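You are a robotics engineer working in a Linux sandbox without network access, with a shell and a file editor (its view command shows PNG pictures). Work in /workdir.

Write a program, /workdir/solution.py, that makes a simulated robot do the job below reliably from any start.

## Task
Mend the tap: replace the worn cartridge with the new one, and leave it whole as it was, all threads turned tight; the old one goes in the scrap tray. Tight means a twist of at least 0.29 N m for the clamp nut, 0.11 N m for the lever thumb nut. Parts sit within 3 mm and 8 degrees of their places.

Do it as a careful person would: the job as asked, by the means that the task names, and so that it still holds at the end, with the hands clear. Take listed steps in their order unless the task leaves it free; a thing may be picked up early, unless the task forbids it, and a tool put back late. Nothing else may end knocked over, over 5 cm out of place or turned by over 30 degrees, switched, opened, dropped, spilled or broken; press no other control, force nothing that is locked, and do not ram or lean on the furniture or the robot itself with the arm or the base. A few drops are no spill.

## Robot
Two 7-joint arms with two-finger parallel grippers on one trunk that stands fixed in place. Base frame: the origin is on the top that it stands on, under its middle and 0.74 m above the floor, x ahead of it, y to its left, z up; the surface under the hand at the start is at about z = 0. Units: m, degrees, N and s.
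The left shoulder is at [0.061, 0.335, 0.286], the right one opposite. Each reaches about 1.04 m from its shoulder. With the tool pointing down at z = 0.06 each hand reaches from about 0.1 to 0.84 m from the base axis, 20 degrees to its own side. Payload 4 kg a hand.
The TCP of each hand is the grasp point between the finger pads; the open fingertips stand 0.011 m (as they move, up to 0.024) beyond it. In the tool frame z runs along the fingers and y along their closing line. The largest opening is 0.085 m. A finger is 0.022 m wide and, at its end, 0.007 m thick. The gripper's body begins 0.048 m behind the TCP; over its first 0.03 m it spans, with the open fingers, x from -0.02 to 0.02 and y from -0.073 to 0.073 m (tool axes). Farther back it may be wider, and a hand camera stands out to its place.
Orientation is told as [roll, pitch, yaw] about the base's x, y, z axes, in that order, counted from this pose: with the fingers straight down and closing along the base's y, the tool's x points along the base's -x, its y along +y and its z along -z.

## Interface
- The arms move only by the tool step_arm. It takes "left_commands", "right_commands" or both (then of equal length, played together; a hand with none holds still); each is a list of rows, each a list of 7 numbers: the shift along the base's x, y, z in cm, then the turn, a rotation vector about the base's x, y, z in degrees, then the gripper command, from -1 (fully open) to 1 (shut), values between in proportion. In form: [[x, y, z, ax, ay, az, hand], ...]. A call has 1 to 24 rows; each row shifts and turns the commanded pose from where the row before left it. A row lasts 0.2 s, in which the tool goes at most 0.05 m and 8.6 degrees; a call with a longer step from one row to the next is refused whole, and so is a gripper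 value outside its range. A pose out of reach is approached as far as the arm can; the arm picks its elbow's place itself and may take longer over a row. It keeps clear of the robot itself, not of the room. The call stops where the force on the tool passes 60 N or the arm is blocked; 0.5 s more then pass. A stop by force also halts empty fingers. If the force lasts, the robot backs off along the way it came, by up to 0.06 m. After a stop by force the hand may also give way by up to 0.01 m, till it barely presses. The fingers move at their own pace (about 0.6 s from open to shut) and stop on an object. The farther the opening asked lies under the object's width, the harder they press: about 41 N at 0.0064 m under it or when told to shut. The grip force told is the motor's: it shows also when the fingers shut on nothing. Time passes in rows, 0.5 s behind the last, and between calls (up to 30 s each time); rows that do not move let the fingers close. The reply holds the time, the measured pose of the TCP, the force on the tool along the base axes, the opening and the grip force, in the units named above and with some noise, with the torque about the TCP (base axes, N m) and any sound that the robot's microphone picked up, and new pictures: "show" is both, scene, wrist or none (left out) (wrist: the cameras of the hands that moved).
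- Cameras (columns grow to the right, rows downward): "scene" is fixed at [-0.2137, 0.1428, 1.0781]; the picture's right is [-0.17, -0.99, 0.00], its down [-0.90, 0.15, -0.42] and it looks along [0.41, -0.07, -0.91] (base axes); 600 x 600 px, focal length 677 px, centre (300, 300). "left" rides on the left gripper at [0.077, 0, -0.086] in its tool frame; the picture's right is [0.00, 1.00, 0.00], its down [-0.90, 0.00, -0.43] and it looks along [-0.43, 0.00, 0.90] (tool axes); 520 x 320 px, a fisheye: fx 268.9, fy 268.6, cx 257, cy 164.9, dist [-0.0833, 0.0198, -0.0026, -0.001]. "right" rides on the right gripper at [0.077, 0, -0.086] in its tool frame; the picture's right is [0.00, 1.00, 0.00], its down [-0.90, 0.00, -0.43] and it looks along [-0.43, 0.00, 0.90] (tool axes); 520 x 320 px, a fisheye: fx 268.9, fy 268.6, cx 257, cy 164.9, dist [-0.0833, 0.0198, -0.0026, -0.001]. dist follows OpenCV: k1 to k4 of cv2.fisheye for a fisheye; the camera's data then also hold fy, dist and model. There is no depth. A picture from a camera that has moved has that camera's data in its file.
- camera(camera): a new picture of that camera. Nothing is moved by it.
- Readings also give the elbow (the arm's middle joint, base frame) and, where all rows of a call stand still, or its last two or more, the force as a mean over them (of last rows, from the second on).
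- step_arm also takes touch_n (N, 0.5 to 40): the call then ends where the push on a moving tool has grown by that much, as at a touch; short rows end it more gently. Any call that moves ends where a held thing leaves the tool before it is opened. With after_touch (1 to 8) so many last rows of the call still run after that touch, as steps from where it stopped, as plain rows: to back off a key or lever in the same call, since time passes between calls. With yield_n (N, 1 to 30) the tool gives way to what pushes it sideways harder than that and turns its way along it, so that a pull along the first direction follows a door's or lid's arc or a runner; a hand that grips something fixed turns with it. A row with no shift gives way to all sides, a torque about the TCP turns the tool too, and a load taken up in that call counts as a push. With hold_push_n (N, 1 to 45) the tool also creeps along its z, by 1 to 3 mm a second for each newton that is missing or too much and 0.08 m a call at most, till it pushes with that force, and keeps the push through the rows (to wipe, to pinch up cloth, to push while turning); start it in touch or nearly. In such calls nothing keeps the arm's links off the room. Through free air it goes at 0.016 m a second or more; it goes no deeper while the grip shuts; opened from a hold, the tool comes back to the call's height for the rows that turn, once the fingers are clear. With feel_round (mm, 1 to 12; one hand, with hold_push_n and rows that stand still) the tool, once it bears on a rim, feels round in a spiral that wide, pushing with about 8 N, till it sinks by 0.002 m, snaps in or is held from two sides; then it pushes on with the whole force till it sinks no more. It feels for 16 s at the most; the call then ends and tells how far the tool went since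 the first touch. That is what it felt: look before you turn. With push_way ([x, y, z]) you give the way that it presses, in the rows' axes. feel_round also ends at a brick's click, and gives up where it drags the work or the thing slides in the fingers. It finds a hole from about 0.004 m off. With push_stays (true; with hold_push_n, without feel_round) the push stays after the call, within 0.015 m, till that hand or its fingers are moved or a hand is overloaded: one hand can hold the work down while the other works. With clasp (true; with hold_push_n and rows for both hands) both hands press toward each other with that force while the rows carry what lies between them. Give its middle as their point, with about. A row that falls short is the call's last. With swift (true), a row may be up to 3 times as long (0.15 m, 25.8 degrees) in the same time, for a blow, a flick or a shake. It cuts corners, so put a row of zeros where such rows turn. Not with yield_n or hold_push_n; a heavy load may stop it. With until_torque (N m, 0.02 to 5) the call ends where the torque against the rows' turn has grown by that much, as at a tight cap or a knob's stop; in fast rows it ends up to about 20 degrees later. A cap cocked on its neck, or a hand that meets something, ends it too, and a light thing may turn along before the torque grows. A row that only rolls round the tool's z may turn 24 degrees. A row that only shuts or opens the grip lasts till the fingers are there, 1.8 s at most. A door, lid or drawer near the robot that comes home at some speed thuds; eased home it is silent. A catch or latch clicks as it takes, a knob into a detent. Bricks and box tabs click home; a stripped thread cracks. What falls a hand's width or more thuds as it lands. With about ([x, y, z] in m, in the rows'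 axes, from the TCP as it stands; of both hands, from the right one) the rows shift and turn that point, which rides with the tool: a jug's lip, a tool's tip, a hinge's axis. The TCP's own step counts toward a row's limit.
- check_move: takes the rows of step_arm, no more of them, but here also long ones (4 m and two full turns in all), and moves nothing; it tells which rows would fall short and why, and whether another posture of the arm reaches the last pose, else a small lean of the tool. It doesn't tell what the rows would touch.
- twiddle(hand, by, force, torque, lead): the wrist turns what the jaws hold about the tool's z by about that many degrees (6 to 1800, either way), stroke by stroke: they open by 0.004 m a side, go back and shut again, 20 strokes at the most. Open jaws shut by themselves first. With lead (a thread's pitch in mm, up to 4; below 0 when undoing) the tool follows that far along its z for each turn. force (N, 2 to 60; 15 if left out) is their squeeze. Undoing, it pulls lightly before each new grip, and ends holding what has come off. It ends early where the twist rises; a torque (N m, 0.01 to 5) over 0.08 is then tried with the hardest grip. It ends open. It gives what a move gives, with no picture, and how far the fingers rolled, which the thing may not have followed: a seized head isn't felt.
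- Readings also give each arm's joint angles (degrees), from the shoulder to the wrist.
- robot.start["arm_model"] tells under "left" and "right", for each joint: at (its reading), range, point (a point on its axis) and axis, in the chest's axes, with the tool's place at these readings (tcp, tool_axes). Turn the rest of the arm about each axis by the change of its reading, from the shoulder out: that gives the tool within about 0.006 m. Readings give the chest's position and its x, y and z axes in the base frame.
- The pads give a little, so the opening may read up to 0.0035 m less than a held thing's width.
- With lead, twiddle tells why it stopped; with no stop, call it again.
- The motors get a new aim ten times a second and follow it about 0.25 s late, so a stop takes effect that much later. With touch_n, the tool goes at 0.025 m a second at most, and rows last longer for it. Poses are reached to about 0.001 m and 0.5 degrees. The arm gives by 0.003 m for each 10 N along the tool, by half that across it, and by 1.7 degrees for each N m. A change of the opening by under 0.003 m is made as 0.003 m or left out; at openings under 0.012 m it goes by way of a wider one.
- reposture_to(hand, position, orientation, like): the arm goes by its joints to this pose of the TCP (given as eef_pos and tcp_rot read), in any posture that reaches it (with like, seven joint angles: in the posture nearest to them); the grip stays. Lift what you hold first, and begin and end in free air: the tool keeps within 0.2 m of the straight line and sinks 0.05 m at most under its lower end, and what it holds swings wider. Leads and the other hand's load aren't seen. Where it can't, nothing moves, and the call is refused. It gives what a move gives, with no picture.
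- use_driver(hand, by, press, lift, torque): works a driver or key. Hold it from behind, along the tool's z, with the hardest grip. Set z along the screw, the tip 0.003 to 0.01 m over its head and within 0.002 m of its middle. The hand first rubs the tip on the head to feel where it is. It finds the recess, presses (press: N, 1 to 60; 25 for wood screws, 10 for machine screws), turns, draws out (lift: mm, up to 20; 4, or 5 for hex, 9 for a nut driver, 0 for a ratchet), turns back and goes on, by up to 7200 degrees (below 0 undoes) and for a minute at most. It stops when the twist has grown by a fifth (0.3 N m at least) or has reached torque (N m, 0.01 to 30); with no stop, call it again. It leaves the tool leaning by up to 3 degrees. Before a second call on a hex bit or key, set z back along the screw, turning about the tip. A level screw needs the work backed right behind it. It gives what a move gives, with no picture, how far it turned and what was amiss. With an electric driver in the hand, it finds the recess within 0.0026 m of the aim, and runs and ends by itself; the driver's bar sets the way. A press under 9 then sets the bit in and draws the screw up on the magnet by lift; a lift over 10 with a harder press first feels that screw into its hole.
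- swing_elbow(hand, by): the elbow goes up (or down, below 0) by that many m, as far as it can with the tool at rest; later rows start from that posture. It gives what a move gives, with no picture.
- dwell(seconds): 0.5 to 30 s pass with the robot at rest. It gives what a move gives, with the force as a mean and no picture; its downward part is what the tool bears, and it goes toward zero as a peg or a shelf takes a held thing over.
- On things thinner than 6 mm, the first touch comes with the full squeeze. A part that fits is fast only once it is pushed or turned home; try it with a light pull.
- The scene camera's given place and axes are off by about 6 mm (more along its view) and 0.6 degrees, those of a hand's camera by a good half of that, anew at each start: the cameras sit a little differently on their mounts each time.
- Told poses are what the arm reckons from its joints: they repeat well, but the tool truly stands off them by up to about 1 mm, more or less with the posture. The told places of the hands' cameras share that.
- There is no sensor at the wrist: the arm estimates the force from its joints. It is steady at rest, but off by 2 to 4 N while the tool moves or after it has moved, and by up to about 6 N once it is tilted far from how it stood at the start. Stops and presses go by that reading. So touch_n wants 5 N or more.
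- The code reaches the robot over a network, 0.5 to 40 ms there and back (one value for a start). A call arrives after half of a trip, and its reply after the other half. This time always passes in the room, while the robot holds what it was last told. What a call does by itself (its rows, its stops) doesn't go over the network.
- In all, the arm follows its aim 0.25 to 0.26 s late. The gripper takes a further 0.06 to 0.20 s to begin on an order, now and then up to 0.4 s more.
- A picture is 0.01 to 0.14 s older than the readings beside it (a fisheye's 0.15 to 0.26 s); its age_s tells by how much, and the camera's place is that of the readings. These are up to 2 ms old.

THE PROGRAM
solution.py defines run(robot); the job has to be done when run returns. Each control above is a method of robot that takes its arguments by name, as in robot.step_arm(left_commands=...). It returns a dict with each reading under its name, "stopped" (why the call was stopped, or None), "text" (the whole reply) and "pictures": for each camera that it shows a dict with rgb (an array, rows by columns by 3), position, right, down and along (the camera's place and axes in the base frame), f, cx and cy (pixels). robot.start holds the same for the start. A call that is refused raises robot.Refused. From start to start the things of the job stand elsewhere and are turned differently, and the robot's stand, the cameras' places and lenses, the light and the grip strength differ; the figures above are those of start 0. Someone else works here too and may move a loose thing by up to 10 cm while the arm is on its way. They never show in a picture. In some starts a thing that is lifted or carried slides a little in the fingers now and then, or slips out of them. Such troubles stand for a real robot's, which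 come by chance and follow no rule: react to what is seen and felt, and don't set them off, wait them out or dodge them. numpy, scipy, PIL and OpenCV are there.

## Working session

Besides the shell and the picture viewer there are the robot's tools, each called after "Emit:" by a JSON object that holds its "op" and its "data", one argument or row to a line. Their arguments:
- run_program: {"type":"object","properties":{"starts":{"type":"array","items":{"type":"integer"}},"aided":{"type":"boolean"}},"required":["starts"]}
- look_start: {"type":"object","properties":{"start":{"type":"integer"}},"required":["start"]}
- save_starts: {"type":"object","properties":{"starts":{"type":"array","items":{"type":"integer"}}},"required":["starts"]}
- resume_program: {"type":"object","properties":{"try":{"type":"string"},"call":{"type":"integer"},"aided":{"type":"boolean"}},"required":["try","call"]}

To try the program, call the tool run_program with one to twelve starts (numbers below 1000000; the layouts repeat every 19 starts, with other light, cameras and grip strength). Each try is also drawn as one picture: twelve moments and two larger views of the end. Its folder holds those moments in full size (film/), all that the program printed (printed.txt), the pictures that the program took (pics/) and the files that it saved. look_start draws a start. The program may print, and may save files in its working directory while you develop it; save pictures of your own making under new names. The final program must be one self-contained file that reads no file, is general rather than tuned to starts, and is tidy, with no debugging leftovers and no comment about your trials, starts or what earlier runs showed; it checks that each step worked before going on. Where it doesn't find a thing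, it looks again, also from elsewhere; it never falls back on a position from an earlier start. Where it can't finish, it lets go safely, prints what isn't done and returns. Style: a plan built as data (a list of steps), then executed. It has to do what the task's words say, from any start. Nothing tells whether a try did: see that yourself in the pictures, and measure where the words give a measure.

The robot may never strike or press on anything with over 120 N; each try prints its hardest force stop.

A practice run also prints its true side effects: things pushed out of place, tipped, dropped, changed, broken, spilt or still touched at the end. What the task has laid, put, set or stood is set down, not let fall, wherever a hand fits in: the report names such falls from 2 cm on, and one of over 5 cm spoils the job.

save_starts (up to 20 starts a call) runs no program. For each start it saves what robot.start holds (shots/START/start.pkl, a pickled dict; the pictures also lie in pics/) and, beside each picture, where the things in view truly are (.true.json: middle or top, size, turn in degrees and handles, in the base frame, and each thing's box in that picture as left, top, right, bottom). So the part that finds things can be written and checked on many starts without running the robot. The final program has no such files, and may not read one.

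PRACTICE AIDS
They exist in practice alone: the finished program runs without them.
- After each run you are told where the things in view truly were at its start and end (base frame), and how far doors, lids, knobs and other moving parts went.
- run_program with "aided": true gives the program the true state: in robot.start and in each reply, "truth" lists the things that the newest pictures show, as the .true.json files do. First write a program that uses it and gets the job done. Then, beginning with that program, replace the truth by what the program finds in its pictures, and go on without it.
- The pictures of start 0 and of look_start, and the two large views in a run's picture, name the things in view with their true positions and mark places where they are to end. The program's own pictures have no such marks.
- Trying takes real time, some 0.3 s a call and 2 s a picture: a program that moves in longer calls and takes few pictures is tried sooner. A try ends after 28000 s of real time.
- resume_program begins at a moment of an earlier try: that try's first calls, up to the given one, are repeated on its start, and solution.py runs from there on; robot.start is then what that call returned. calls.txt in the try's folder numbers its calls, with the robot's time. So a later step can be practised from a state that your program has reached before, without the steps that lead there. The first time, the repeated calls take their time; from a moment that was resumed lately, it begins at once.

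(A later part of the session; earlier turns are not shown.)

```bash
cd /workdir; wc -l dev/main.py; sed -n 1,420p dev/main.py
```

```text
1221 dev/main.py
"""Mends a basin tap: strips it, scraps the worn cartridge, fits the new one and builds it up again.

The right hand does the work and finds everything with its own camera. The job is the list PLAN
at the end of this file. Lengths are in metres (shapes in millimetres) and angles in degrees.
"""
from collections import namedtuple
from dataclasses import dataclass, replace
from itertools import product

import cv2
import numpy as np
from scipy.optimize import minimize
from scipy.spatial.transform import Rotation


class Setback(Exception):
    """Something did not work out; the step may be tried again."""


# ---------------------------------------------------------------- the things of the job

Pose = namedtuple("Pose", "foot yaw score form", defaults=(0.0, 1.0, None))
Thread = namedtuple("Thread", "pitch turns snug tight")


def turn(yaw):
    return Rotation.from_euler("z", yaw, degrees=True).as_matrix()


def nearest(angle, aim, period=360):
    """The angle, shifted by whole periods to lie nearest to the aim."""
    return aim + (angle - aim + period / 2) % period - period / 2


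def cylinder(colour, width, low, high, top_width=None, at=(0, 0)):
    angles = np.linspace(0, 2 * np.pi, 40, endpoint=False)
    circle = np.c_[np.cos(angles), np.sin(angles), 0 * angles] / 2
    rims = [circle * width + (*at, low), circle * (top_width or width) + (*at, high)]
    return colour, np.vstack(rims) / 1000


def box(colour, xs, ys, zs):
    return colour, np.array([(x, y, z) for x in xs for y in ys for z in zs]) / 1000


def corners(solid, pose):
    return solid[1] @ turn(pose.yaw).T + pose.foot


def radius(shape):
    return max(np.hypot(*points.T[:2]).max() for _, points in shape)


def cartridge(colour, neck):
    return [cylinder(colour, 35, 0, 33), box(colour, (-21, 21), (-2, 2), (26, 31)),
            cylinder(neck, 24, 33, 59), box("brass", (-4.5, 4.5), (-4.5, 4.5), (59, 77)),
            cylinder("brass", 6, 77, 89)]


@dataclass(eq=False)
class Thing:
    """A shape is a list of convex solids, drawn in order. The colour None stands for any."""
    name: str
    shape: list
    period: float = 0           # the turn after which it looks the same; 0 if it is round
    slender: bool = False       # whether its heading shows in its outline


@dataclass(eq=False)
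class Part(Thing):
    width: float = 0            # between the pads
    height: float = 0
    tips: float = 0             # height of the fingertips above its foot when it is held
    waist: float = 0            # height of the middle of where the pads touch it
    skew: float = 90            # how far off its y axis the fingers may close
    seat: float = 0             # height of its foot on the tap
    seat_yaw: float = 0         # its heading on the tap
    stand_off: float = 0        # how far above its seat it rests before it is fastened
    probe: float = None         # opening at which the fingertips land on its top
    thread: Thread = None
    snaps: bool = False
    after: "Part" = None        # of a fallen form: the form that a quarter turn leads to


CAP = Part("cap", [cylinder(None, 37, 0, 14), cylinder("grey", 36, 14, 17, 33)],
           width=0.037, height=0.017, tips=0.002, waist=0.008, seat=0.173, stand_off=0.001,
           probe=0.012, snaps=True)
THUMB_NUT = Part("thumb nut", [cylinder("brass", 19.5, 0, 11), cylinder(None, 5.5, 11, 11)],
                 width=0.020, height=0.011, tips=0.003, waist=0.0055, seat=0.172, stand_off=0.003,
                 probe=0.012, thread=Thread(pitch=0.0008, turns=4, snug=0.18, tight=0.17))
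LEVER = Part("lever", [cylinder(None, 40, 0, 18), box(None, (-79, 0), (-10, 10), (10, 18)),
                       cylinder("grey", 39.5, 18, 18), box("grey", (-77, 0), (-9, 9), (18, 18)),
                       box(None, (-4.7, 4.7), (-4.7, 4.7), (18, 18))],
             period=360, slender=True, width=0.040, height=0.018, tips=0.003, waist=0.005, skew=40,
             seat=0.154)
DOME = Part("dome", [cylinder(None, 55, 0, 30), cylinder("grey", 52.5, 32.5, 39, 34),
                     cylinder(None, 25, 39, 39)],
            width=0.055, height=0.039, tips=0.012, waist=0.019, seat=0.112, stand_off=0.002,
            probe=0.031, snaps=True)
RING = Part("stop ring", [cylinder("red", 33.5, 0, 10), cylinder(None, 26, 10, 10)],
            width=0.034, height=0.010, tips=0.0015, waist=0.005, seat=0.135)
CLAMP_NUT = Part("clamp nut", [cylinder("brass", 49.5, 0, 16), cylinder(None, 26, 16, 16)],
                 width=0.050, height=0.016, tips=0.003, waist=0.008, seat=0.119, stand_off=0.0045,
                 probe=0.036, thread=Thread(pitch=0.0015, turns=3, snug=0.3, tight=0.55))
WORN, NEW = (Part(name, shape, period=180, width=0.024, height=0.089, tips=0.042, waist=0.05,
                  seat=0.095, seat_yaw=90, probe=0.0)
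             for name, shape in (("worn cartridge", cartridge("brass", "brass")),
                                 ("new cartridge", cartridge("green", "grey"))))
STACK = [CLAMP_NUT, RING, DOME, LEVER, THUMB_NUT, CAP]      # from the cartridge upward


def on_side(part, solids, period=180):
    """The form of a part that lies on its side: these solids with their axis along x."""
    rim = radius(solids)
    shape = [(colour, (points - (0, 0, part.waist))[:, ::-1] + (0, 0, rim))
             for colour, points in solids]
    return replace(part, shape=shape, period=period, slender=True, height=2 * rim,
                   tips=rim - 0.007, waist=rim, skew=0, after=part)


def overturned(part, colour):
    """The forms of a round part on its side and upside down."""
    side = on_side(part, [cylinder(colour, 1000 * part.width - 0.5, 0, 1000 * part.height)])
    return [side, replace(part, waist=part.height - part.waist, after=side)]


LEVER_ON_SIDE = replace(LEVER, height=0.04, waist=0.02, after=LEVER)
FALLEN = {
    CAP: overturned(CAP, "grey"), THUMB_NUT: overturned(THUMB_NUT, "brass"),
    DOME: overturned(DOME, "grey"), RING: overturned(RING, "red"),
    CLAMP_NUT: overturned(CLAMP_NUT, "brass"),
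    LEVER: [replace(LEVER, tips=0.0095, waist=0.013, skew=0, after=LEVER_ON_SIDE,
                    shape=[box(None, (-10, 10), (0, 79), (0, 8)), box("grey", (-9, 9), (20, 77), (8, 8)),
                           cylinder(None, 40, 0, 18), cylinder("grey", 39.5, 18, 18),
                           box(None, (-4.7, 4.7), (-4.7, 4.7), (18, 18))])],
    **{part: [on_side(part, part.shape[:1] + part.shape[2:], period=360)] for part in (WORN, NEW)}}

BODY = Thing("tap body", [box("grey", (-50, 50), (-80, 80), (0, 5)),
                          box(None, (45, 112), (-42, 42), (12, 25)),
                          box("grey", (-42, 42), (-48, 48), (5, 27)),
                          cylinder(None, 56, 27, 126), box(None, (-111, 0), (-15, 15), (65, 90))])
TAP = Thing("tap", BODY.shape + [(None, points + (0, 0, part.seat))
                                 for part in STACK for _, points in part.shape],
            period=360, slender=True)
TRAY = Thing("scrap tray", [box("red", (-69, 69), (-69, 69), (0, 4))]
             + [box("red", *sides, (0, 35)) for wall in ((-69, -63), (63, 69))
                for sides in ((wall, (-69, 69)), ((-69, 69), wall))], period=90, slender=True)
TRAY_FLOOR = 0.004
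TRAY_PLAY = 0.036               # how far from the tray's middle a cartridge may stand

# ---------------------------------------------------------------- the robot's build

SHOULDER = np.array([0.06, -0.33, 0.286])
WRIST_BEHIND = 0.3095
WRIST_RANGE = (0.243, 0.734)    # its distance from the shoulder
FULL_OPENING = 0.085
CAMERA_PLACE = np.array([0.077, 0, -0.0865])
CAMERA_AXES = np.array([[0, 1, 0], [-0.9028, 0, -0.4302], [-0.4302, 0, 0.9028]])
TRUNK = [cylinder(None, 110, 0, 500), cylinder(None, 110, 0, 500, at=(-80, 0)),
         cylinder(None, 120, 0, 500, at=(60, 330)), cylinder(None, 120, 0, 500, at=(60, -330))]


def tool_axes(yaw, lean=0, roll=0):
    """A positive lean tips the fingers toward the camera's side."""
    return Rotation.from_euler("xyz", [roll, lean, yaw], degrees=True).as_matrix() * (-1, 1, -1)


def tip_length(opening):
    """How far the fingertips stand beyond the TCP."""
    return np.sqrt(0.0571 ** 2 - (opening / 2 - 0.0055) ** 2) - 0.0325


def hand_discs(opening):
    """The hand's underside as discs: x, y, z in the tool frame, and radius."""
    finger = [(0.006, opening / 2 + 0.0035, tip_length(opening), 0.006),
              (0.008, opening / 2 + 0.018, -0.012, 0.011),
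              (0.006, 0.048 + 0.13 * opening, -0.03, 0.014)]
    body = [(0, 0, -0.075, 0.045), (0.082, 0, -0.075, 0.022), (0.055, 0, -0.09, 0.012),
            (0.055, 0.025, -0.135, 0.025), (0.055, -0.025, -0.135, 0.025), (0, 0, -0.2, 0.05),
            (0, 0, -0.3, 0.05)]
    return np.array(body + [(i * x, j * y, z, r) for x, y, z, r in finger
                            for i in (-1, 1) for j in (-1, 1)])


def easy_yaw(points):
    """The yaw at which the right wrist is not twisted."""
    away = np.asarray(points)[..., :2] - SHOULDER[:2]
    return np.degrees(np.arctan2(away[..., 1], away[..., 0])) - 180


def reach_margin(points, yaw, lean):
    """How far inside the right arm's reach these poses lie; a degree of twist counts as a mm."""
    span = np.linalg.norm(points - WRIST_BEHIND * tool_axes(yaw, lean)[:, 2] - SHOULDER, axis=-1)
    twist = (150 - np.abs(yaw - easy_yaw(points))) / 1000
    return np.min([span - WRIST_RANGE[0], WRIST_RANGE[1] - span, twist], axis=0)


def grip_point(part, feet, yaw=0, lean=0):
    """Where the TCP is when it holds a part that stands with its foot there."""
    tips = feet + np.array([0, 0, part.tips + 0.011 * abs(np.sin(np.radians(lean)))])
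    return tips - tip_length(part.width) * tool_axes(yaw, lean)[:, 2]


def quarter_turn(form, foot, yaw, leans):
    """Where the TCP is before and after it turns a fallen part over, going from lean to lean.

    The pads sit as deep on the part as the table lets them at either end of the turn.
    """
    before, after = (tool_axes(yaw, lean) for lean in leans)
    ahead = np.sign(leans[0]) * tool_axes(yaw)[:, 0]
    sin, cos = np.abs(before[2, [0, 2]])
    depth, half_pad = 0.006, 0.011
    floor = form.tips if form.after is LEVER_ON_SIDE else 0.0015
    up = max(floor + depth * cos + half_pad * sin - form.waist, 0)
    back = max(depth * sin + half_pad * cos - form.after.waist - 0.002, 0)
    offset = (depth - tip_length(form.width)) * before[:, 2] - back * ahead + (0, 0, up)
    return (at_height(foot, form.waist) + offset,
            at_height(foot, form.after.waist) + after @ before.T @ offset)


def at_height(points, height):
    return np.asarray(points)[..., :3] * (1, 1, 0) + (0, 0, height)


# ---------------------------------------------------------------- seeing

GOOD_MATCH = 0.45


def ramp(values, low, high):
    return np.clip((values - low) / (high - low), 0, 1)


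def sample(image, pixels):
    return cv2.remap(image, pixels, None, cv2.INTER_LINEAR)


def fill(image, points, value):
    cv2.fillConvexPoly(image, cv2.convexHull(np.int32(np.round(points * 16))), value, shift=4)


def distance_to(mask):
    return cv2.distanceTransform(np.uint8(~mask), cv2.DIST_L2, 5)


def edge_field(image, blur):
    """Squared slopes at their doubled angle, so that the sign of an edge does not count."""
    image = cv2.GaussianBlur(np.float32(image), (0, 0), blur)
    gx, gy = (np.atleast_3d(cv2.Sobel(image, cv2.CV_32F, *way)) / 8 for way in ((1, 0), (0, 1)))
    return np.dstack([(gx * gx - gy * gy).sum(2), (2 * gx * gy).sum(2)])


def fisheye(picture, points):
    """The pixels of points given in the camera's own frame."""
    x, y, z = np.moveaxis(points, -1, 0)
    off = np.hypot(x, y) + 1e-12
    angle = np.arctan2(off, z)
    scale = angle * np.polyval([*picture["dist"][::-1], 1], angle ** 2) / off
    return np.float32(np.stack([x * scale * picture["f"] + picture["cx"],
                                y * scale * picture["fy"] + picture["cy"]], -1))


def tool_pixels(picture, mount, points):
    return fisheye(picture, (points - mount[:3]) @ (turn(mount[3]) @ CAMERA_AXES).T)


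def find_mount(pictures):
    """The camera's true place and roll on the hand, from the outline of the open fingertips."""
    image = np.float32(np.mean([picture["rgb"] for picture in pictures], axis=0))
    x, y, z = 0.0094, FULL_OPENING / 2 - 0.0006, tip_length(FULL_OPENING) - 0.0016
    outline = [(x, y + 0.006, z), (x, y, z), (-x, y, z), (-x, y, z - 0.034)]
    edges = np.array([np.linspace(a, b, 14)[2:-2] for a, b in zip(outline, outline[1:])])
    edges = np.vstack([edges, edges * (1, -1, 1)])

    def blandness(mount, gap):
        pixels = tool_pixels(pictures[0], mount, edges)
        along = pixels[:, -1:] - pixels[:, :1]
        across = np.float32(gap * along[..., ::-1] * (1, -1)
                            / np.linalg.norm(along, axis=-1, keepdims=True))
        step = sample(image, pixels + across) - sample(image, pixels - across)
        return -np.linalg.norm(step, axis=-1).mean()

    shifts = np.arange(-6, 7) * 0.0015
    mount = min((np.r_[CAMERA_PLACE + (a, b, c), 0] for a in shifts for b in shifts for c in shifts),
                key=lambda guess: blandness(guess, 2.5))
    simplex = np.vstack([np.zeros(4), np.diag([0.001, 0.001, 0.001, 0.25])])
    for gap in (2, 1, 1):
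        mount = minimize(blandness, mount, args=(gap,), method="Nelder-Mead",
                         options={"initial_simplex": mount + simplex}).x
    return mount


Shot = namedtuple("Shot", "picture point axes opening")


class View:
    """A picture of the hand's camera, as maps of the colours that stand out from the table's."""

    def __init__(self, shot, mount):
        self.picture = picture = shot.picture
        self.origin = shot.point + shot.axes @ mount[:3]
        self.axes = turn(mount[3]) @ [picture["right"], picture["down"], picture["along"]]
        self.clear = self.unhidden(mount, shot.opening)
        rgb = np.float32(picture["rgb"])
        self.shades = np.log(rgb + 25)
        logs = np.log(cv2.GaussianBlur(rgb, (0, 0), 0.7) + 10)
        u, v = logs[..., 0] - logs[..., 1], logs[..., 2] - logs[..., 1]
        middle = np.s_[20:200, 60:-60]
        cold = (v - u)[middle]
        table = (cold >= np.median(cold)) & (np.abs(u + v)[middle] < 0.3)
        if table.any():
            u, v = u - np.median(u[middle][table]), v - np.median(v[middle][table])
        red, green = ramp(u + v, 0.25, 0.8), ramp(-u, 0.1, 0.4)
        brass = ramp(-v, 0.25, 0.55) * ramp(u, 0, 0.2) * (1 - red)
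        plain = (1 - red) * (1 - brass) * (1 - green)
        grey = ramp(u - v, 0.08, 0.28) * plain
        self.colours = {"red": red, "green": green, "brass": brass, "grey": grey}
        self.bare = cv2.erode(cv2.medianBlur(plain - grey, 3) * self.clear, np.ones((5, 5)))

    def unhidden(self, mount, opening):
        """1 where the picture shows the room, 0 on the fingers and outside the lens's circle."""
        picture, gap, tip = self.picture, opening / 2, tip_length(opening)
        clear = np.zeros(picture["rgb"].shape[:2], np.float32)
        cv2.circle(clear, (round(picture["cx"]), round(picture["cy"])), 250, 1, -1)
        pad = box(None, (-11, 11), (-1, 8), (-38, 0))[1] + (0, gap, tip)
        link = np.vstack([box(None, (-12, 12), (4, 20), (-36, -32))[1] + (0, gap, tip),
                          box(None, (-19, 19), (10, 72), (-62, -58))[1]])
        for solid in (pad, link):
            for side in (-1, 1):
                fill(clear, tool_pixels(picture, mount, solid * (1, side, 1)), 0)
        return clear

    def pixels(self, points):
        return fisheye(self.picture, (points - self.origin) @ self.axes.T)

    def shows(self, point):
        return sample(self.clear, self.pixels(np.reshape(point, (1, 1, 3))))[0, 0] > 0

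    def grain(self, point):
        """The size of a pixel at that point."""
        return np.linalg.norm(point - self.origin) / self.picture["f"]

    def outlines(self, shape, pose, level):
        """The solids as the camera sees them against a level plane, counted from the foot."""
        rays = [corners(solid, pose) - self.origin for solid in shape]
        return [(self.origin + ray * (level - self.origin[2]) / ray[:, 2:] - pose.foot)[:, :2]
                for ray in rays]

    def match(self, shape, pose, turns, reach, step, allowed=None):
        """The pose nearby at which the shape's colours and edges agree best with the picture."""
        names = [None] + sorted({colour for colour, _ in shape if colour})
        coloured = [solid for solid in shape if solid[0]]
        middle = pose.foot + (0, 0, np.vstack([points for _, points in coloured])[:, 2].mean())
        poses = [Pose(pose.foot, pose.yaw + angle) for angle in turns]
        halo = np.clip(radius(shape) / 15, 0.004, 0.01)
        extent = max(np.abs(np.vstack(self.outlines(coloured, p, middle[2]))).max() for p in poses)
        half, slack = int((extent + halo) / step) + 2, int(reach / step)
        ticks = np.arange(-half - slack, half + slack + 1) * step
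        offsets = np.dstack(np.meshgrid(ticks, ticks, [0]))
        pixels = self.pixels(middle + offsets)
        clear = sample(self.clear, pixels)
        coarseness = self.grain(middle) / step
        edges = edge_field(sample(self.shades, pixels), coarseness / 2)
        steepness = np.sqrt(np.linalg.norm(edges, axis=2, keepdims=True)) + 1e-9
        seen = [sample(self.colours[name], pixels) for name in names[1:]]
        seen = np.dstack(seen + [edges / (steepness * (steepness + 0.04 / coarseness))])
        seen = np.float32(seen * clear[..., None])
        feet = pose.foot + offsets[half:-half, half:-half]
        weight = allowed(feet) if allowed else 1
        best = pose._replace(score=0)
        for trial in poses:
            labels = np.zeros((2 * half + 1, 2 * half + 1), np.uint8)
            for (colour, _), outline in zip(shape, self.outlines(shape, trial, middle[2])):
                fill(labels, outline / step + half, names.index(colour) + 1)
            wanted = self.template(labels, len(names), halo / step)
            scores = weight * sum(cv2.matchTemplate(seen[..., i], wanted[..., i], cv2.TM_CCORR)
                                  for i in range(seen.shape[2])) / 2
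            if scores.max() > best.score:
                where = np.unravel_index(scores.argmax(), scores.shape)
                best = Pose(feet[where], trial.yaw, scores.max())
        return best

    @staticmethod
    def template(labels, count, halo):
        """Weights that reward each colour inside its outline, not around it, and its edges."""
        masks = [labels == label for label in range(2, count + 1)]
        rims = [(distance_to(mask) < halo) & ~mask & (labels != 1) for mask in masks]
        areas = [mask - rim * mask.sum() / max(1, rim.sum()) for mask, rim in zip(masks, rims)]
        edges = edge_field(np.dstack(masks), 1)
        return np.float32(np.dstack([np.dstack(areas) / max(1, np.sum(masks)),
                                     edges / (np.linalg.norm(edges, axis=2).sum() + 1e-9)]))

    def refine(self, thing, pose, reach=0.008):
        """The pose of a thing that is known to within that reach and a few degrees."""
        grain = self.grain(pose.foot)
        turns = np.arange(-4, 5) * 2 if thing.slender else np.zeros(1)
        pose = self.match(thing.shape, pose, turns, reach, grain)
        return self.match(thing.shape, pose, turns / 4, 2 * grain, grain / 3)._replace(form=thing)

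    def scan(self, thing, centre, reach, allowed):
        """The best pose of a thing on the table anywhere within reach of a centre."""
        tile = 0.1
        ticks = np.arange(-round(reach / tile), round(reach / tile) + 1) * tile
        turns = np.arange(0, thing.period, 10) if thing.slender else [0]
        rough = []
        for foot in (at_height(centre, 0) + (x, y, 0) for x in ticks for y in ticks):
            if self.shows(foot):
                step = max(self.grain(foot), radius(thing.shape) / 30)
                rough.append(self.match(thing.shape, Pose(foot), turns, 0.55 * tile, step, allowed))
        rough.sort(key=lambda pose: -pose.score)
        fine = [self.refine(thing, pose) for pose in rough[:4] if pose.score > GOOD_MATCH / 4]
        return best_of(fine)


def best_of(poses):
    return max(poses, key=lambda pose: pose.score, default=Pose(np.zeros(3), score=0))


class Relief:
    """A map of the heights on the table."""
```

```bash
cd /workdir; sed -n 420,800p dev/main.py
```

```text
    """A map of the heights on the table."""
    STEP = 0.005
    CORNER = np.array([-0.2, -0.7])
    SIZE = (200, 280)
    TALL = 0.5

    def __init__(self, heights):
        self.heights = heights
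        self.gaps = {}

    @classmethod
    def cells(cls):
        return np.dstack([np.moveaxis(np.indices(cls.SIZE), 0, -1) * cls.STEP + cls.CORNER,
                          np.zeros(cls.SIZE)])

    @classmethod
    def surveyed(cls, views, poses):
        """Tall wherever no view shows the bare table and none of the known things is near."""
        bare = np.max([sample(view.bare, view.pixels(cls.cells())) for view in views], axis=0) > 0.5
        known = cls(np.zeros(cls.SIZE, np.float32)).with_things(poses)
        ground = cls(np.float32(cls.TALL * (~bare & (known.gap_map(0) > 0.04))))
        return ground.with_things({Thing("trunk", TRUNK): Pose(np.zeros(3))})

    def with_things(self, poses):
        heights = self.heights.copy()
        for thing, pose in poses.items():
            for points in (corners(solid, pose) for solid in (pose.form or thing).shape):
                layer = np.zeros_like(heights)
                fill(layer, (points[:, :2] - self.CORNER)[:, ::-1] / self.STEP, points[:, 2].max())
                heights = np.maximum(heights, layer)
        return Relief(heights)

    def look_up(self, layer, points):
        index = np.clip(np.int32(np.round((points[..., :2] - self.CORNER) / self.STEP)),
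                        0, np.array(self.SIZE) - 1)
        return layer[index[..., 0], index[..., 1]]

    def gap_map(self, height):
        height = round(height / self.STEP) * self.STEP
        if height not in self.gaps:
            self.gaps[height] = distance_to(self.heights > height + 1e-4) * self.STEP
        return self.gaps[height]

    def gap(self, points, height):
        """How far the points are from the nearest thing that is higher than that."""
        return self.look_up(self.gap_map(height), points)

    def clearance(self, points, yaw, lean, opening):
        """The gap around a hand that comes straight down to these points, all of one height."""
        gaps = []
        for *place, size in hand_discs(opening):
            discs = points + tool_axes(yaw, lean) @ place
            low = discs[..., 2].min() - size * abs(np.sin(np.radians(lean))) - 0.005
            gaps.append(self.gap(discs, max(low, 0.005)) - size)
        return np.min(gaps, axis=0)

    def sight(self, points, yaw, lean):
        """The gap around the camera's line of sight to what lies between the fingers there."""
        line = np.linspace(CAMERA_PLACE, (0.025, 0, 0.02), 6)[1:-1] @ tool_axes(yaw, lean).T
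        return np.min([self.gap(points + place, (points + place)[..., 2].min()) for place in line],
                      axis=0)


# ---------------------------------------------------------------- moving

class Slip(Setback):
    """The held part has left the fingers."""


def steps_between(start, end, pace, spin):
    """Even steps, each a shift in cm and a turn, between two poses: x, y, z, yaw, lean, roll."""
    change = end - start
    count = int(max(np.linalg.norm(change[:3]) / pace, np.linalg.norm(change[3:]) / spin)) + 1
    axes = [tool_axes(*angles) for angles in np.linspace(start[3:], end[3:], count + 1)]
    return [np.r_[100 * change[:3] / count, Rotation.from_matrix(b @ a.T).as_rotvec(degrees=True)]
            for a, b in zip(axes, axes[1:])]


class Arm:
    """One arm. It keeps the pose that it was told: a point, and yaw, lean and roll."""
    MOST_ROWS = 24

    def __init__(self, robot, side):
        self.robot, self.side, self.reply = robot, side, robot.start
        self.opening = FULL_OPENING
        self.holding = False
        self.snapped = False
        self.resync()

    def read(self, name):
        return np.array(self.reply[f"{self.side}_{name}"], float)

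    @property
    def height(self):
        return self.read("eef_pos")[2]

    @property
    def pose(self):
        return np.r_[self.point, self.yaw, self.lean, self.roll]

    def resync(self):
        self.point = self.read("eef_pos")
        self.roll, self.lean, yaw = self.read("tcp_rot")
        self.yaw = nearest(yaw, easy_yaw(self.point) + self.read("joint angles")[6])

    def call(self, control, **arguments):
        """Runs a control of the robot and tells why it stopped early, if it did."""
        self.reply = getattr(self.robot, control)(**arguments)
        text = self.reply["text"]
        self.snapped |= "snap" in text
        return self.reply["stopped"] or ("out of reach" if "out of reach" in text else "")

    def commands(self, steps):
        hand = 1 - 2 * self.opening / FULL_OPENING
        return {f"{self.side}_commands": [[float(value) for value in (*step, hand)] for step in steps]}

    def can_follow(self, *poses):
        """Asks the robot whether the way through these poses is in reach."""
        steps = [step for start, end in zip((self.pose, *poses), poses)
                 for step in steps_between(start, end, pace=0.3, spin=30)]
        return "short" not in self.robot.check_move(**self.commands(steps))["text"]

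    def play(self, steps, **options):
        """Runs rows of a shift and a turn each, and makes sure that what is held is still there."""
        stop = self.call("step_arm", **self.commands(steps), **options)
        if "left the tool" in stop:
            self.call("dwell", seconds=1.5)
        if self.holding and self.read("opening") < 0.004:
            self.holding = False
            self.resync()
            raise Slip("the part slipped out of the fingers")
        return stop

    def rest(self, rows, **options):
        stop = self.play(np.zeros((rows, 6)), **options)
        self.resync()
        return stop

    def move(self, point=None, yaw=None, lean=None, pace=0.04, spin=8, **guard):
        """Goes straight to a pose. Tells whether it got there; only a guard may stop it."""
        point = self.point if point is None else np.array(point, float)
        angles = (self.yaw if yaw is None else yaw, self.lean if lean is None else lean, 0)
        for _ in range(3):
            steps, stop = steps_between(self.pose, np.r_[point, angles], pace, spin), ""
            while steps and not stop:
                stop, steps = self.play(steps[:self.MOST_ROWS], **guard), steps[self.MOST_ROWS:]
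            if not stop:
                self.point, (self.yaw, self.lean, self.roll) = point, angles
                return True
            self.resync()
            if "the amount asked" in stop:
                return False
            if "left the tool" not in stop and "out of reach" not in stop:
                break
        raise Setback(f"the arm was stopped ({stop})")

    def move_to_height(self, height, **options):
        return self.move(at_height(self.point, height), **options)

    def lower(self, height, pace=0.002):
        """Goes gently down to a height, or until something bears the tool. Tells the height."""
        while self.point[2] > height + 1e-4:
            start = self.point[2]
            drop = min(start - height, self.MOST_ROWS * pace)
            count = min(int(drop / pace) + 1, self.MOST_ROWS)
            stop = self.play([(0, 0, -100 * drop / count, 0, 0, 0)] * count, touch_n=6)
            self.point = at_height(self.point, self.height if stop else start - drop)
            if stop and start - self.height < 0.001:
                break
        return self.height

    def open(self, opening):
        self.holding, self.opening = False, min(opening, FULL_OPENING)
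        self.play(np.zeros((1, 6)))

    def grip(self, width):
        """Shuts the fingers on a thing of that width."""
        self.open(0)
        if abs(self.read("opening") - width) > 0.004 or self.read("grasp_force") < 15:
            self.open(width + 0.02)
            raise Setback("the fingers did not close on the part")
        self.holding = True

    def raise_elbow(self):
        """Brings the elbow back over the arm's line if it has swung out toward the wall."""
        aside = (turn(-easy_yaw(self.point)) @ (self.read("elbow") - SHOULDER))[1]
        if aside > 0.06:
            self.call("swing_elbow", hand=self.side, by=0.25)
            self.resync()

    def shoot(self):
        """Takes a picture once the arm has settled."""
        self.rest(3, show="wrist")
        return Shot(self.reply["pictures"][self.side], self.point,
                    tool_axes(self.yaw, self.lean, self.roll), self.read("opening"))


# ---------------------------------------------------------------- the job

TRIES = 5
TRAVEL = 0.25                   # the TCP's height between places
STROKE = (-265, -75)            # the yaws between which the wrist turns a nut
WORK_YAW = -90
PARKING_YAWS = (-90, -135, -180, -225)
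TURNING_LEANS = (50, -40)       # the leans between which the hand gives a part a quarter turn
IN_FRONT = 0.14                 # parts are put down ahead of this line, clear of the trunk
SEATED = 0.0025                 # how far above its place a part may read and still be home
LEFT_REST = (0.25, 0.68, 0.40)
LOOKOUTS = [((0.33, 0.0, 0.42), -90), ((0.36, -0.2, 0.40), -180), ((0.30, 0.15, 0.42), -180),
            ((0.26, 0.18, 0.36), -265), ((0.22, 0.08, 0.38), -130), ((0.42, -0.1, 0.36), -265)]


Option = namedtuple("Option", "merit point yaw lean foot", defaults=(0, None))


class Job:
    def __init__(self, robot):
        self.robot = robot
        self.arm = None
        self.mount = None
        self.ground = Relief(np.zeros(Relief.SIZE, np.float32))
        self.poses = {}         # where each thing was last seen or put
        self.mounted = {WORN, *STACK}
        self.fallen = set()     # the parts that may not be upright
        self.held = None
        self.held_yaw = 0       # the hand's yaw less that of the held part

    # Finding things

    def look(self):
        return View(self.arm.shoot(), self.mount)

    def form(self, part):
        return self.poses[part].form or part

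    def relief(self, without=None):
        return self.ground.with_things({thing: pose for thing, pose in self.poses.items()
                                        if thing is not without})

    def scan(self, view, thing, centre=(0.3, 0.05, 0), reach=0.4):
        """Searches a view for a thing, leaving out the places that other things take up."""
        relief = self.relief(without=thing)
        forms = [thing, *FALLEN[thing]] if thing in self.fallen else [thing]
        pose = best_of([view.scan(form, centre, reach, lambda feet: relief.gap(feet, 0.005) > 0.005)
                        for form in forms])
        floor = relief.look_up(relief.heights, pose.foot)
        if pose.score and 0 < floor < 0.01:
            pose = view.refine(pose.form, pose._replace(foot=at_height(pose.foot, floor)))
        return pose

    def search(self, thing, views=()):
        """Finds a thing in the views at hand, or else from one lookout after the other."""
        pose = best_of([self.scan(view, thing) for view in views])
        for point, yaw in reversed(LOOKOUTS):
            if pose.score > GOOD_MATCH:
                break
            self.go_to_lookout(point, yaw)
            pose = self.scan(self.look(), thing)
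        if pose.score <= GOOD_MATCH:
            raise Setback(f"the {thing.name} is not to be seen")
        self.note(thing, pose)

    def note(self, thing, pose):
        """Keeps a new pose; a round part is taken to have kept its heading."""
        if not (pose.form or thing).period and thing in self.poses:
            pose = pose._replace(yaw=self.poses[thing].yaw)
        self.poses[thing] = pose

    def locate(self, part):
        """Looks for a loose part from above its last place, then further afield."""
        hand = self.choose_hand(part)
        if hand:
            self.travel(hand.point, hand.yaw, hand.lean)
            pose = self.scan(self.look(), part, self.poses[part].foot, 0.1)
            if pose.score > GOOD_MATCH:
                return self.note(part, pose)
        try:
            self.search(part)
        except Setback:
            self.put_on_tap(part)       # the one place left is the tap; gripping it there will tell
            raise

    def read_lugs(self, part):
        """Measures a cartridge's heading from straight above. Tells whether that could be done."""
        pose, relief, options = self.poses[part], self.relief(), []
        for yaw in easy_yaw(pose.foot) + np.arange(-120, 121, 10):
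            for height in (0.16, 0.2):
                point = at_height(pose.foot - tool_axes(yaw) @ self.mount[:3], height)
                margin = min(relief.clearance(point, yaw, 0, self.arm.opening),
                             reach_margin(at_height(point, TRAVEL), yaw, 0), 0.025)
                if margin > 0.005:
                    options.append(Option(margin - abs(yaw - self.arm.yaw) / 1e5 - height / 50,
                                          point, yaw))
        best = self.best_in_reach(options)
        if not best:
            return False
        self.travel(best.point, best.yaw)
        self.arm.move(best.point)
        view = self.look()
        pose = view.match(part.shape, pose, np.arange(0, 180, 3), 0.005, 0.0004)
        pose = view.match(part.shape, pose, np.arange(-6, 7) / 2, 0.001, 0.00025)
        if pose.score > GOOD_MATCH:
            self.note(part, pose)
        return pose.score > GOOD_MATCH

    # Choosing places and ways

    def margin(self, relief, part, feet, yaw, lean):
        """The room for the hand, and the reach to spare, when it holds a part at these places."""
        points = grip_point(part, feet, yaw, lean)
        reach = np.minimum(reach_margin(points, yaw, lean),
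                           reach_margin(at_height(points, TRAVEL), yaw, lean))
        room = np.minimum(relief.clearance(points, yaw, lean, part.width + 0.02),
                          relief.sight(points, yaw, lean) + 0.004)
        return room, reach

    def best_in_reach(self, options, leans=()):
        """The best option to which the robot can go up, across and down, and lean so there."""
        risen = np.r_[at_height(self.arm.point, max(self.arm.point[2], TRAVEL)), self.arm.pose[3:]]
        for option in sorted(options, key=lambda option: -option.merit)[:150]:
            way = [np.r_[at_height(option.point, TRAVEL), option.yaw, option.lean, 0]]
            way += [np.r_[option.point, option.yaw, lean, 0] for lean in (option.lean, *leans)]
            if self.arm.can_follow(risen, *way):
                return option
        return None

    def choose_hand(self, part, failed=()):
        """How a loose part is best taken, if possible not at a yaw that has failed."""
        pose, form, relief, options = self.poses[part], self.form(part), self.relief(without=part), []
        easy = easy_yaw(pose.foot)
        usual = pose.yaw + (180 if form.slender else WORK_YAW - self.poses[BODY].yaw)
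        usual = easy if form in (WORN, NEW) else nearest(usual, easy)
        for lean, twist in product((0, 12, 24, 36, 48), range(-270, 271, 10)):
            if abs(nearest(twist, 0, 180)) <= form.skew:
                yaw = usual + twist
                room, reach = self.margin(relief, form, pose.foot, yaw, lean)
                merit = (min(room, 0.015) + 2 * min(room, 0) + min(reach, 0.01) - lean / 1000
                         - abs(twist) / 50000 - 0.004 * sum(abs(yaw - old) < 35 for old in failed))
                if reach > 0.005:
                    options.append(Option(merit, grip_point(form, pose.foot, yaw, lean), yaw, lean))
        return self.best_in_reach(options)

    def choose_spot(self, part, leans=()):
        """A roomy place near the tap to put the held part down, and to lean the hand so there."""
        form, relief, lean, options = self.form(part), self.relief(without=part), self.arm.lean, []
        feet = Relief.cells()[::2, ::2]
        feet = feet[feet[..., 0] > IN_FRONT]
        for rank, yaw in enumerate(PARKING_YAWS):
            room, reach = np.min([self.margin(relief, form, feet, yaw, each)
                                  for each in (lean, *leans)], axis=0)
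            outline = [corner for solid in form.shape if solid[0]
                       for corner in corners(solid, Pose(0, yaw - self.held_yaw))]
            space = np.min([relief.gap(feet + corner, 0) for corner in outline], axis=0)
            spare = np.min([room + 0.02, space, reach / 2], axis=0)
            costs = (np.linalg.norm(feet - self.poses[BODY].foot, axis=1) + 0.03 * rank
                     + 20 * np.maximum(0.04 - spare, 0) + 4 * np.maximum(0.07 - spare, 0))
            points = grip_point(form, feet, yaw, lean)
            options += [Option(-costs[i], points[i], yaw, lean, feet[i])
                        for i in np.flatnonzero(np.min([room, space, reach], axis=0) > 0.005)]
        spot = self.best_in_reach(options, leans)
        if not spot:
            raise Setback(f"there is no room to put the {part.name} down")
        return spot

    def choose_tray_spot(self, part):
        """A place in the tray, as near its middle as the arm allows."""
        tray, relief, options = self.poses[TRAY], self.relief(without=part), []
        for x, y in product(np.linspace(-TRAY_PLAY, TRAY_PLAY, 5), repeat=2):
            foot = tray.foot + turn(tray.yaw) @ (x, y, TRAY_FLOOR)
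            for yaw in easy_yaw(foot) + np.arange(-60, 91, 30):
                merit = (min(*self.margin(relief, part, foot, yaw, 0), 0.02)
                         - np.hypot(x, y) / 50 - abs(yaw - self.arm.yaw) / 1e5)
                options.append(Option(merit, grip_point(part, foot), yaw, 0, foot))
        return self.best_in_reach(options)

    # Handling

    def rise(self):
        if self.arm.point[2] < TRAVEL - 0.002:
            self.arm.move_to_height(TRAVEL)
```

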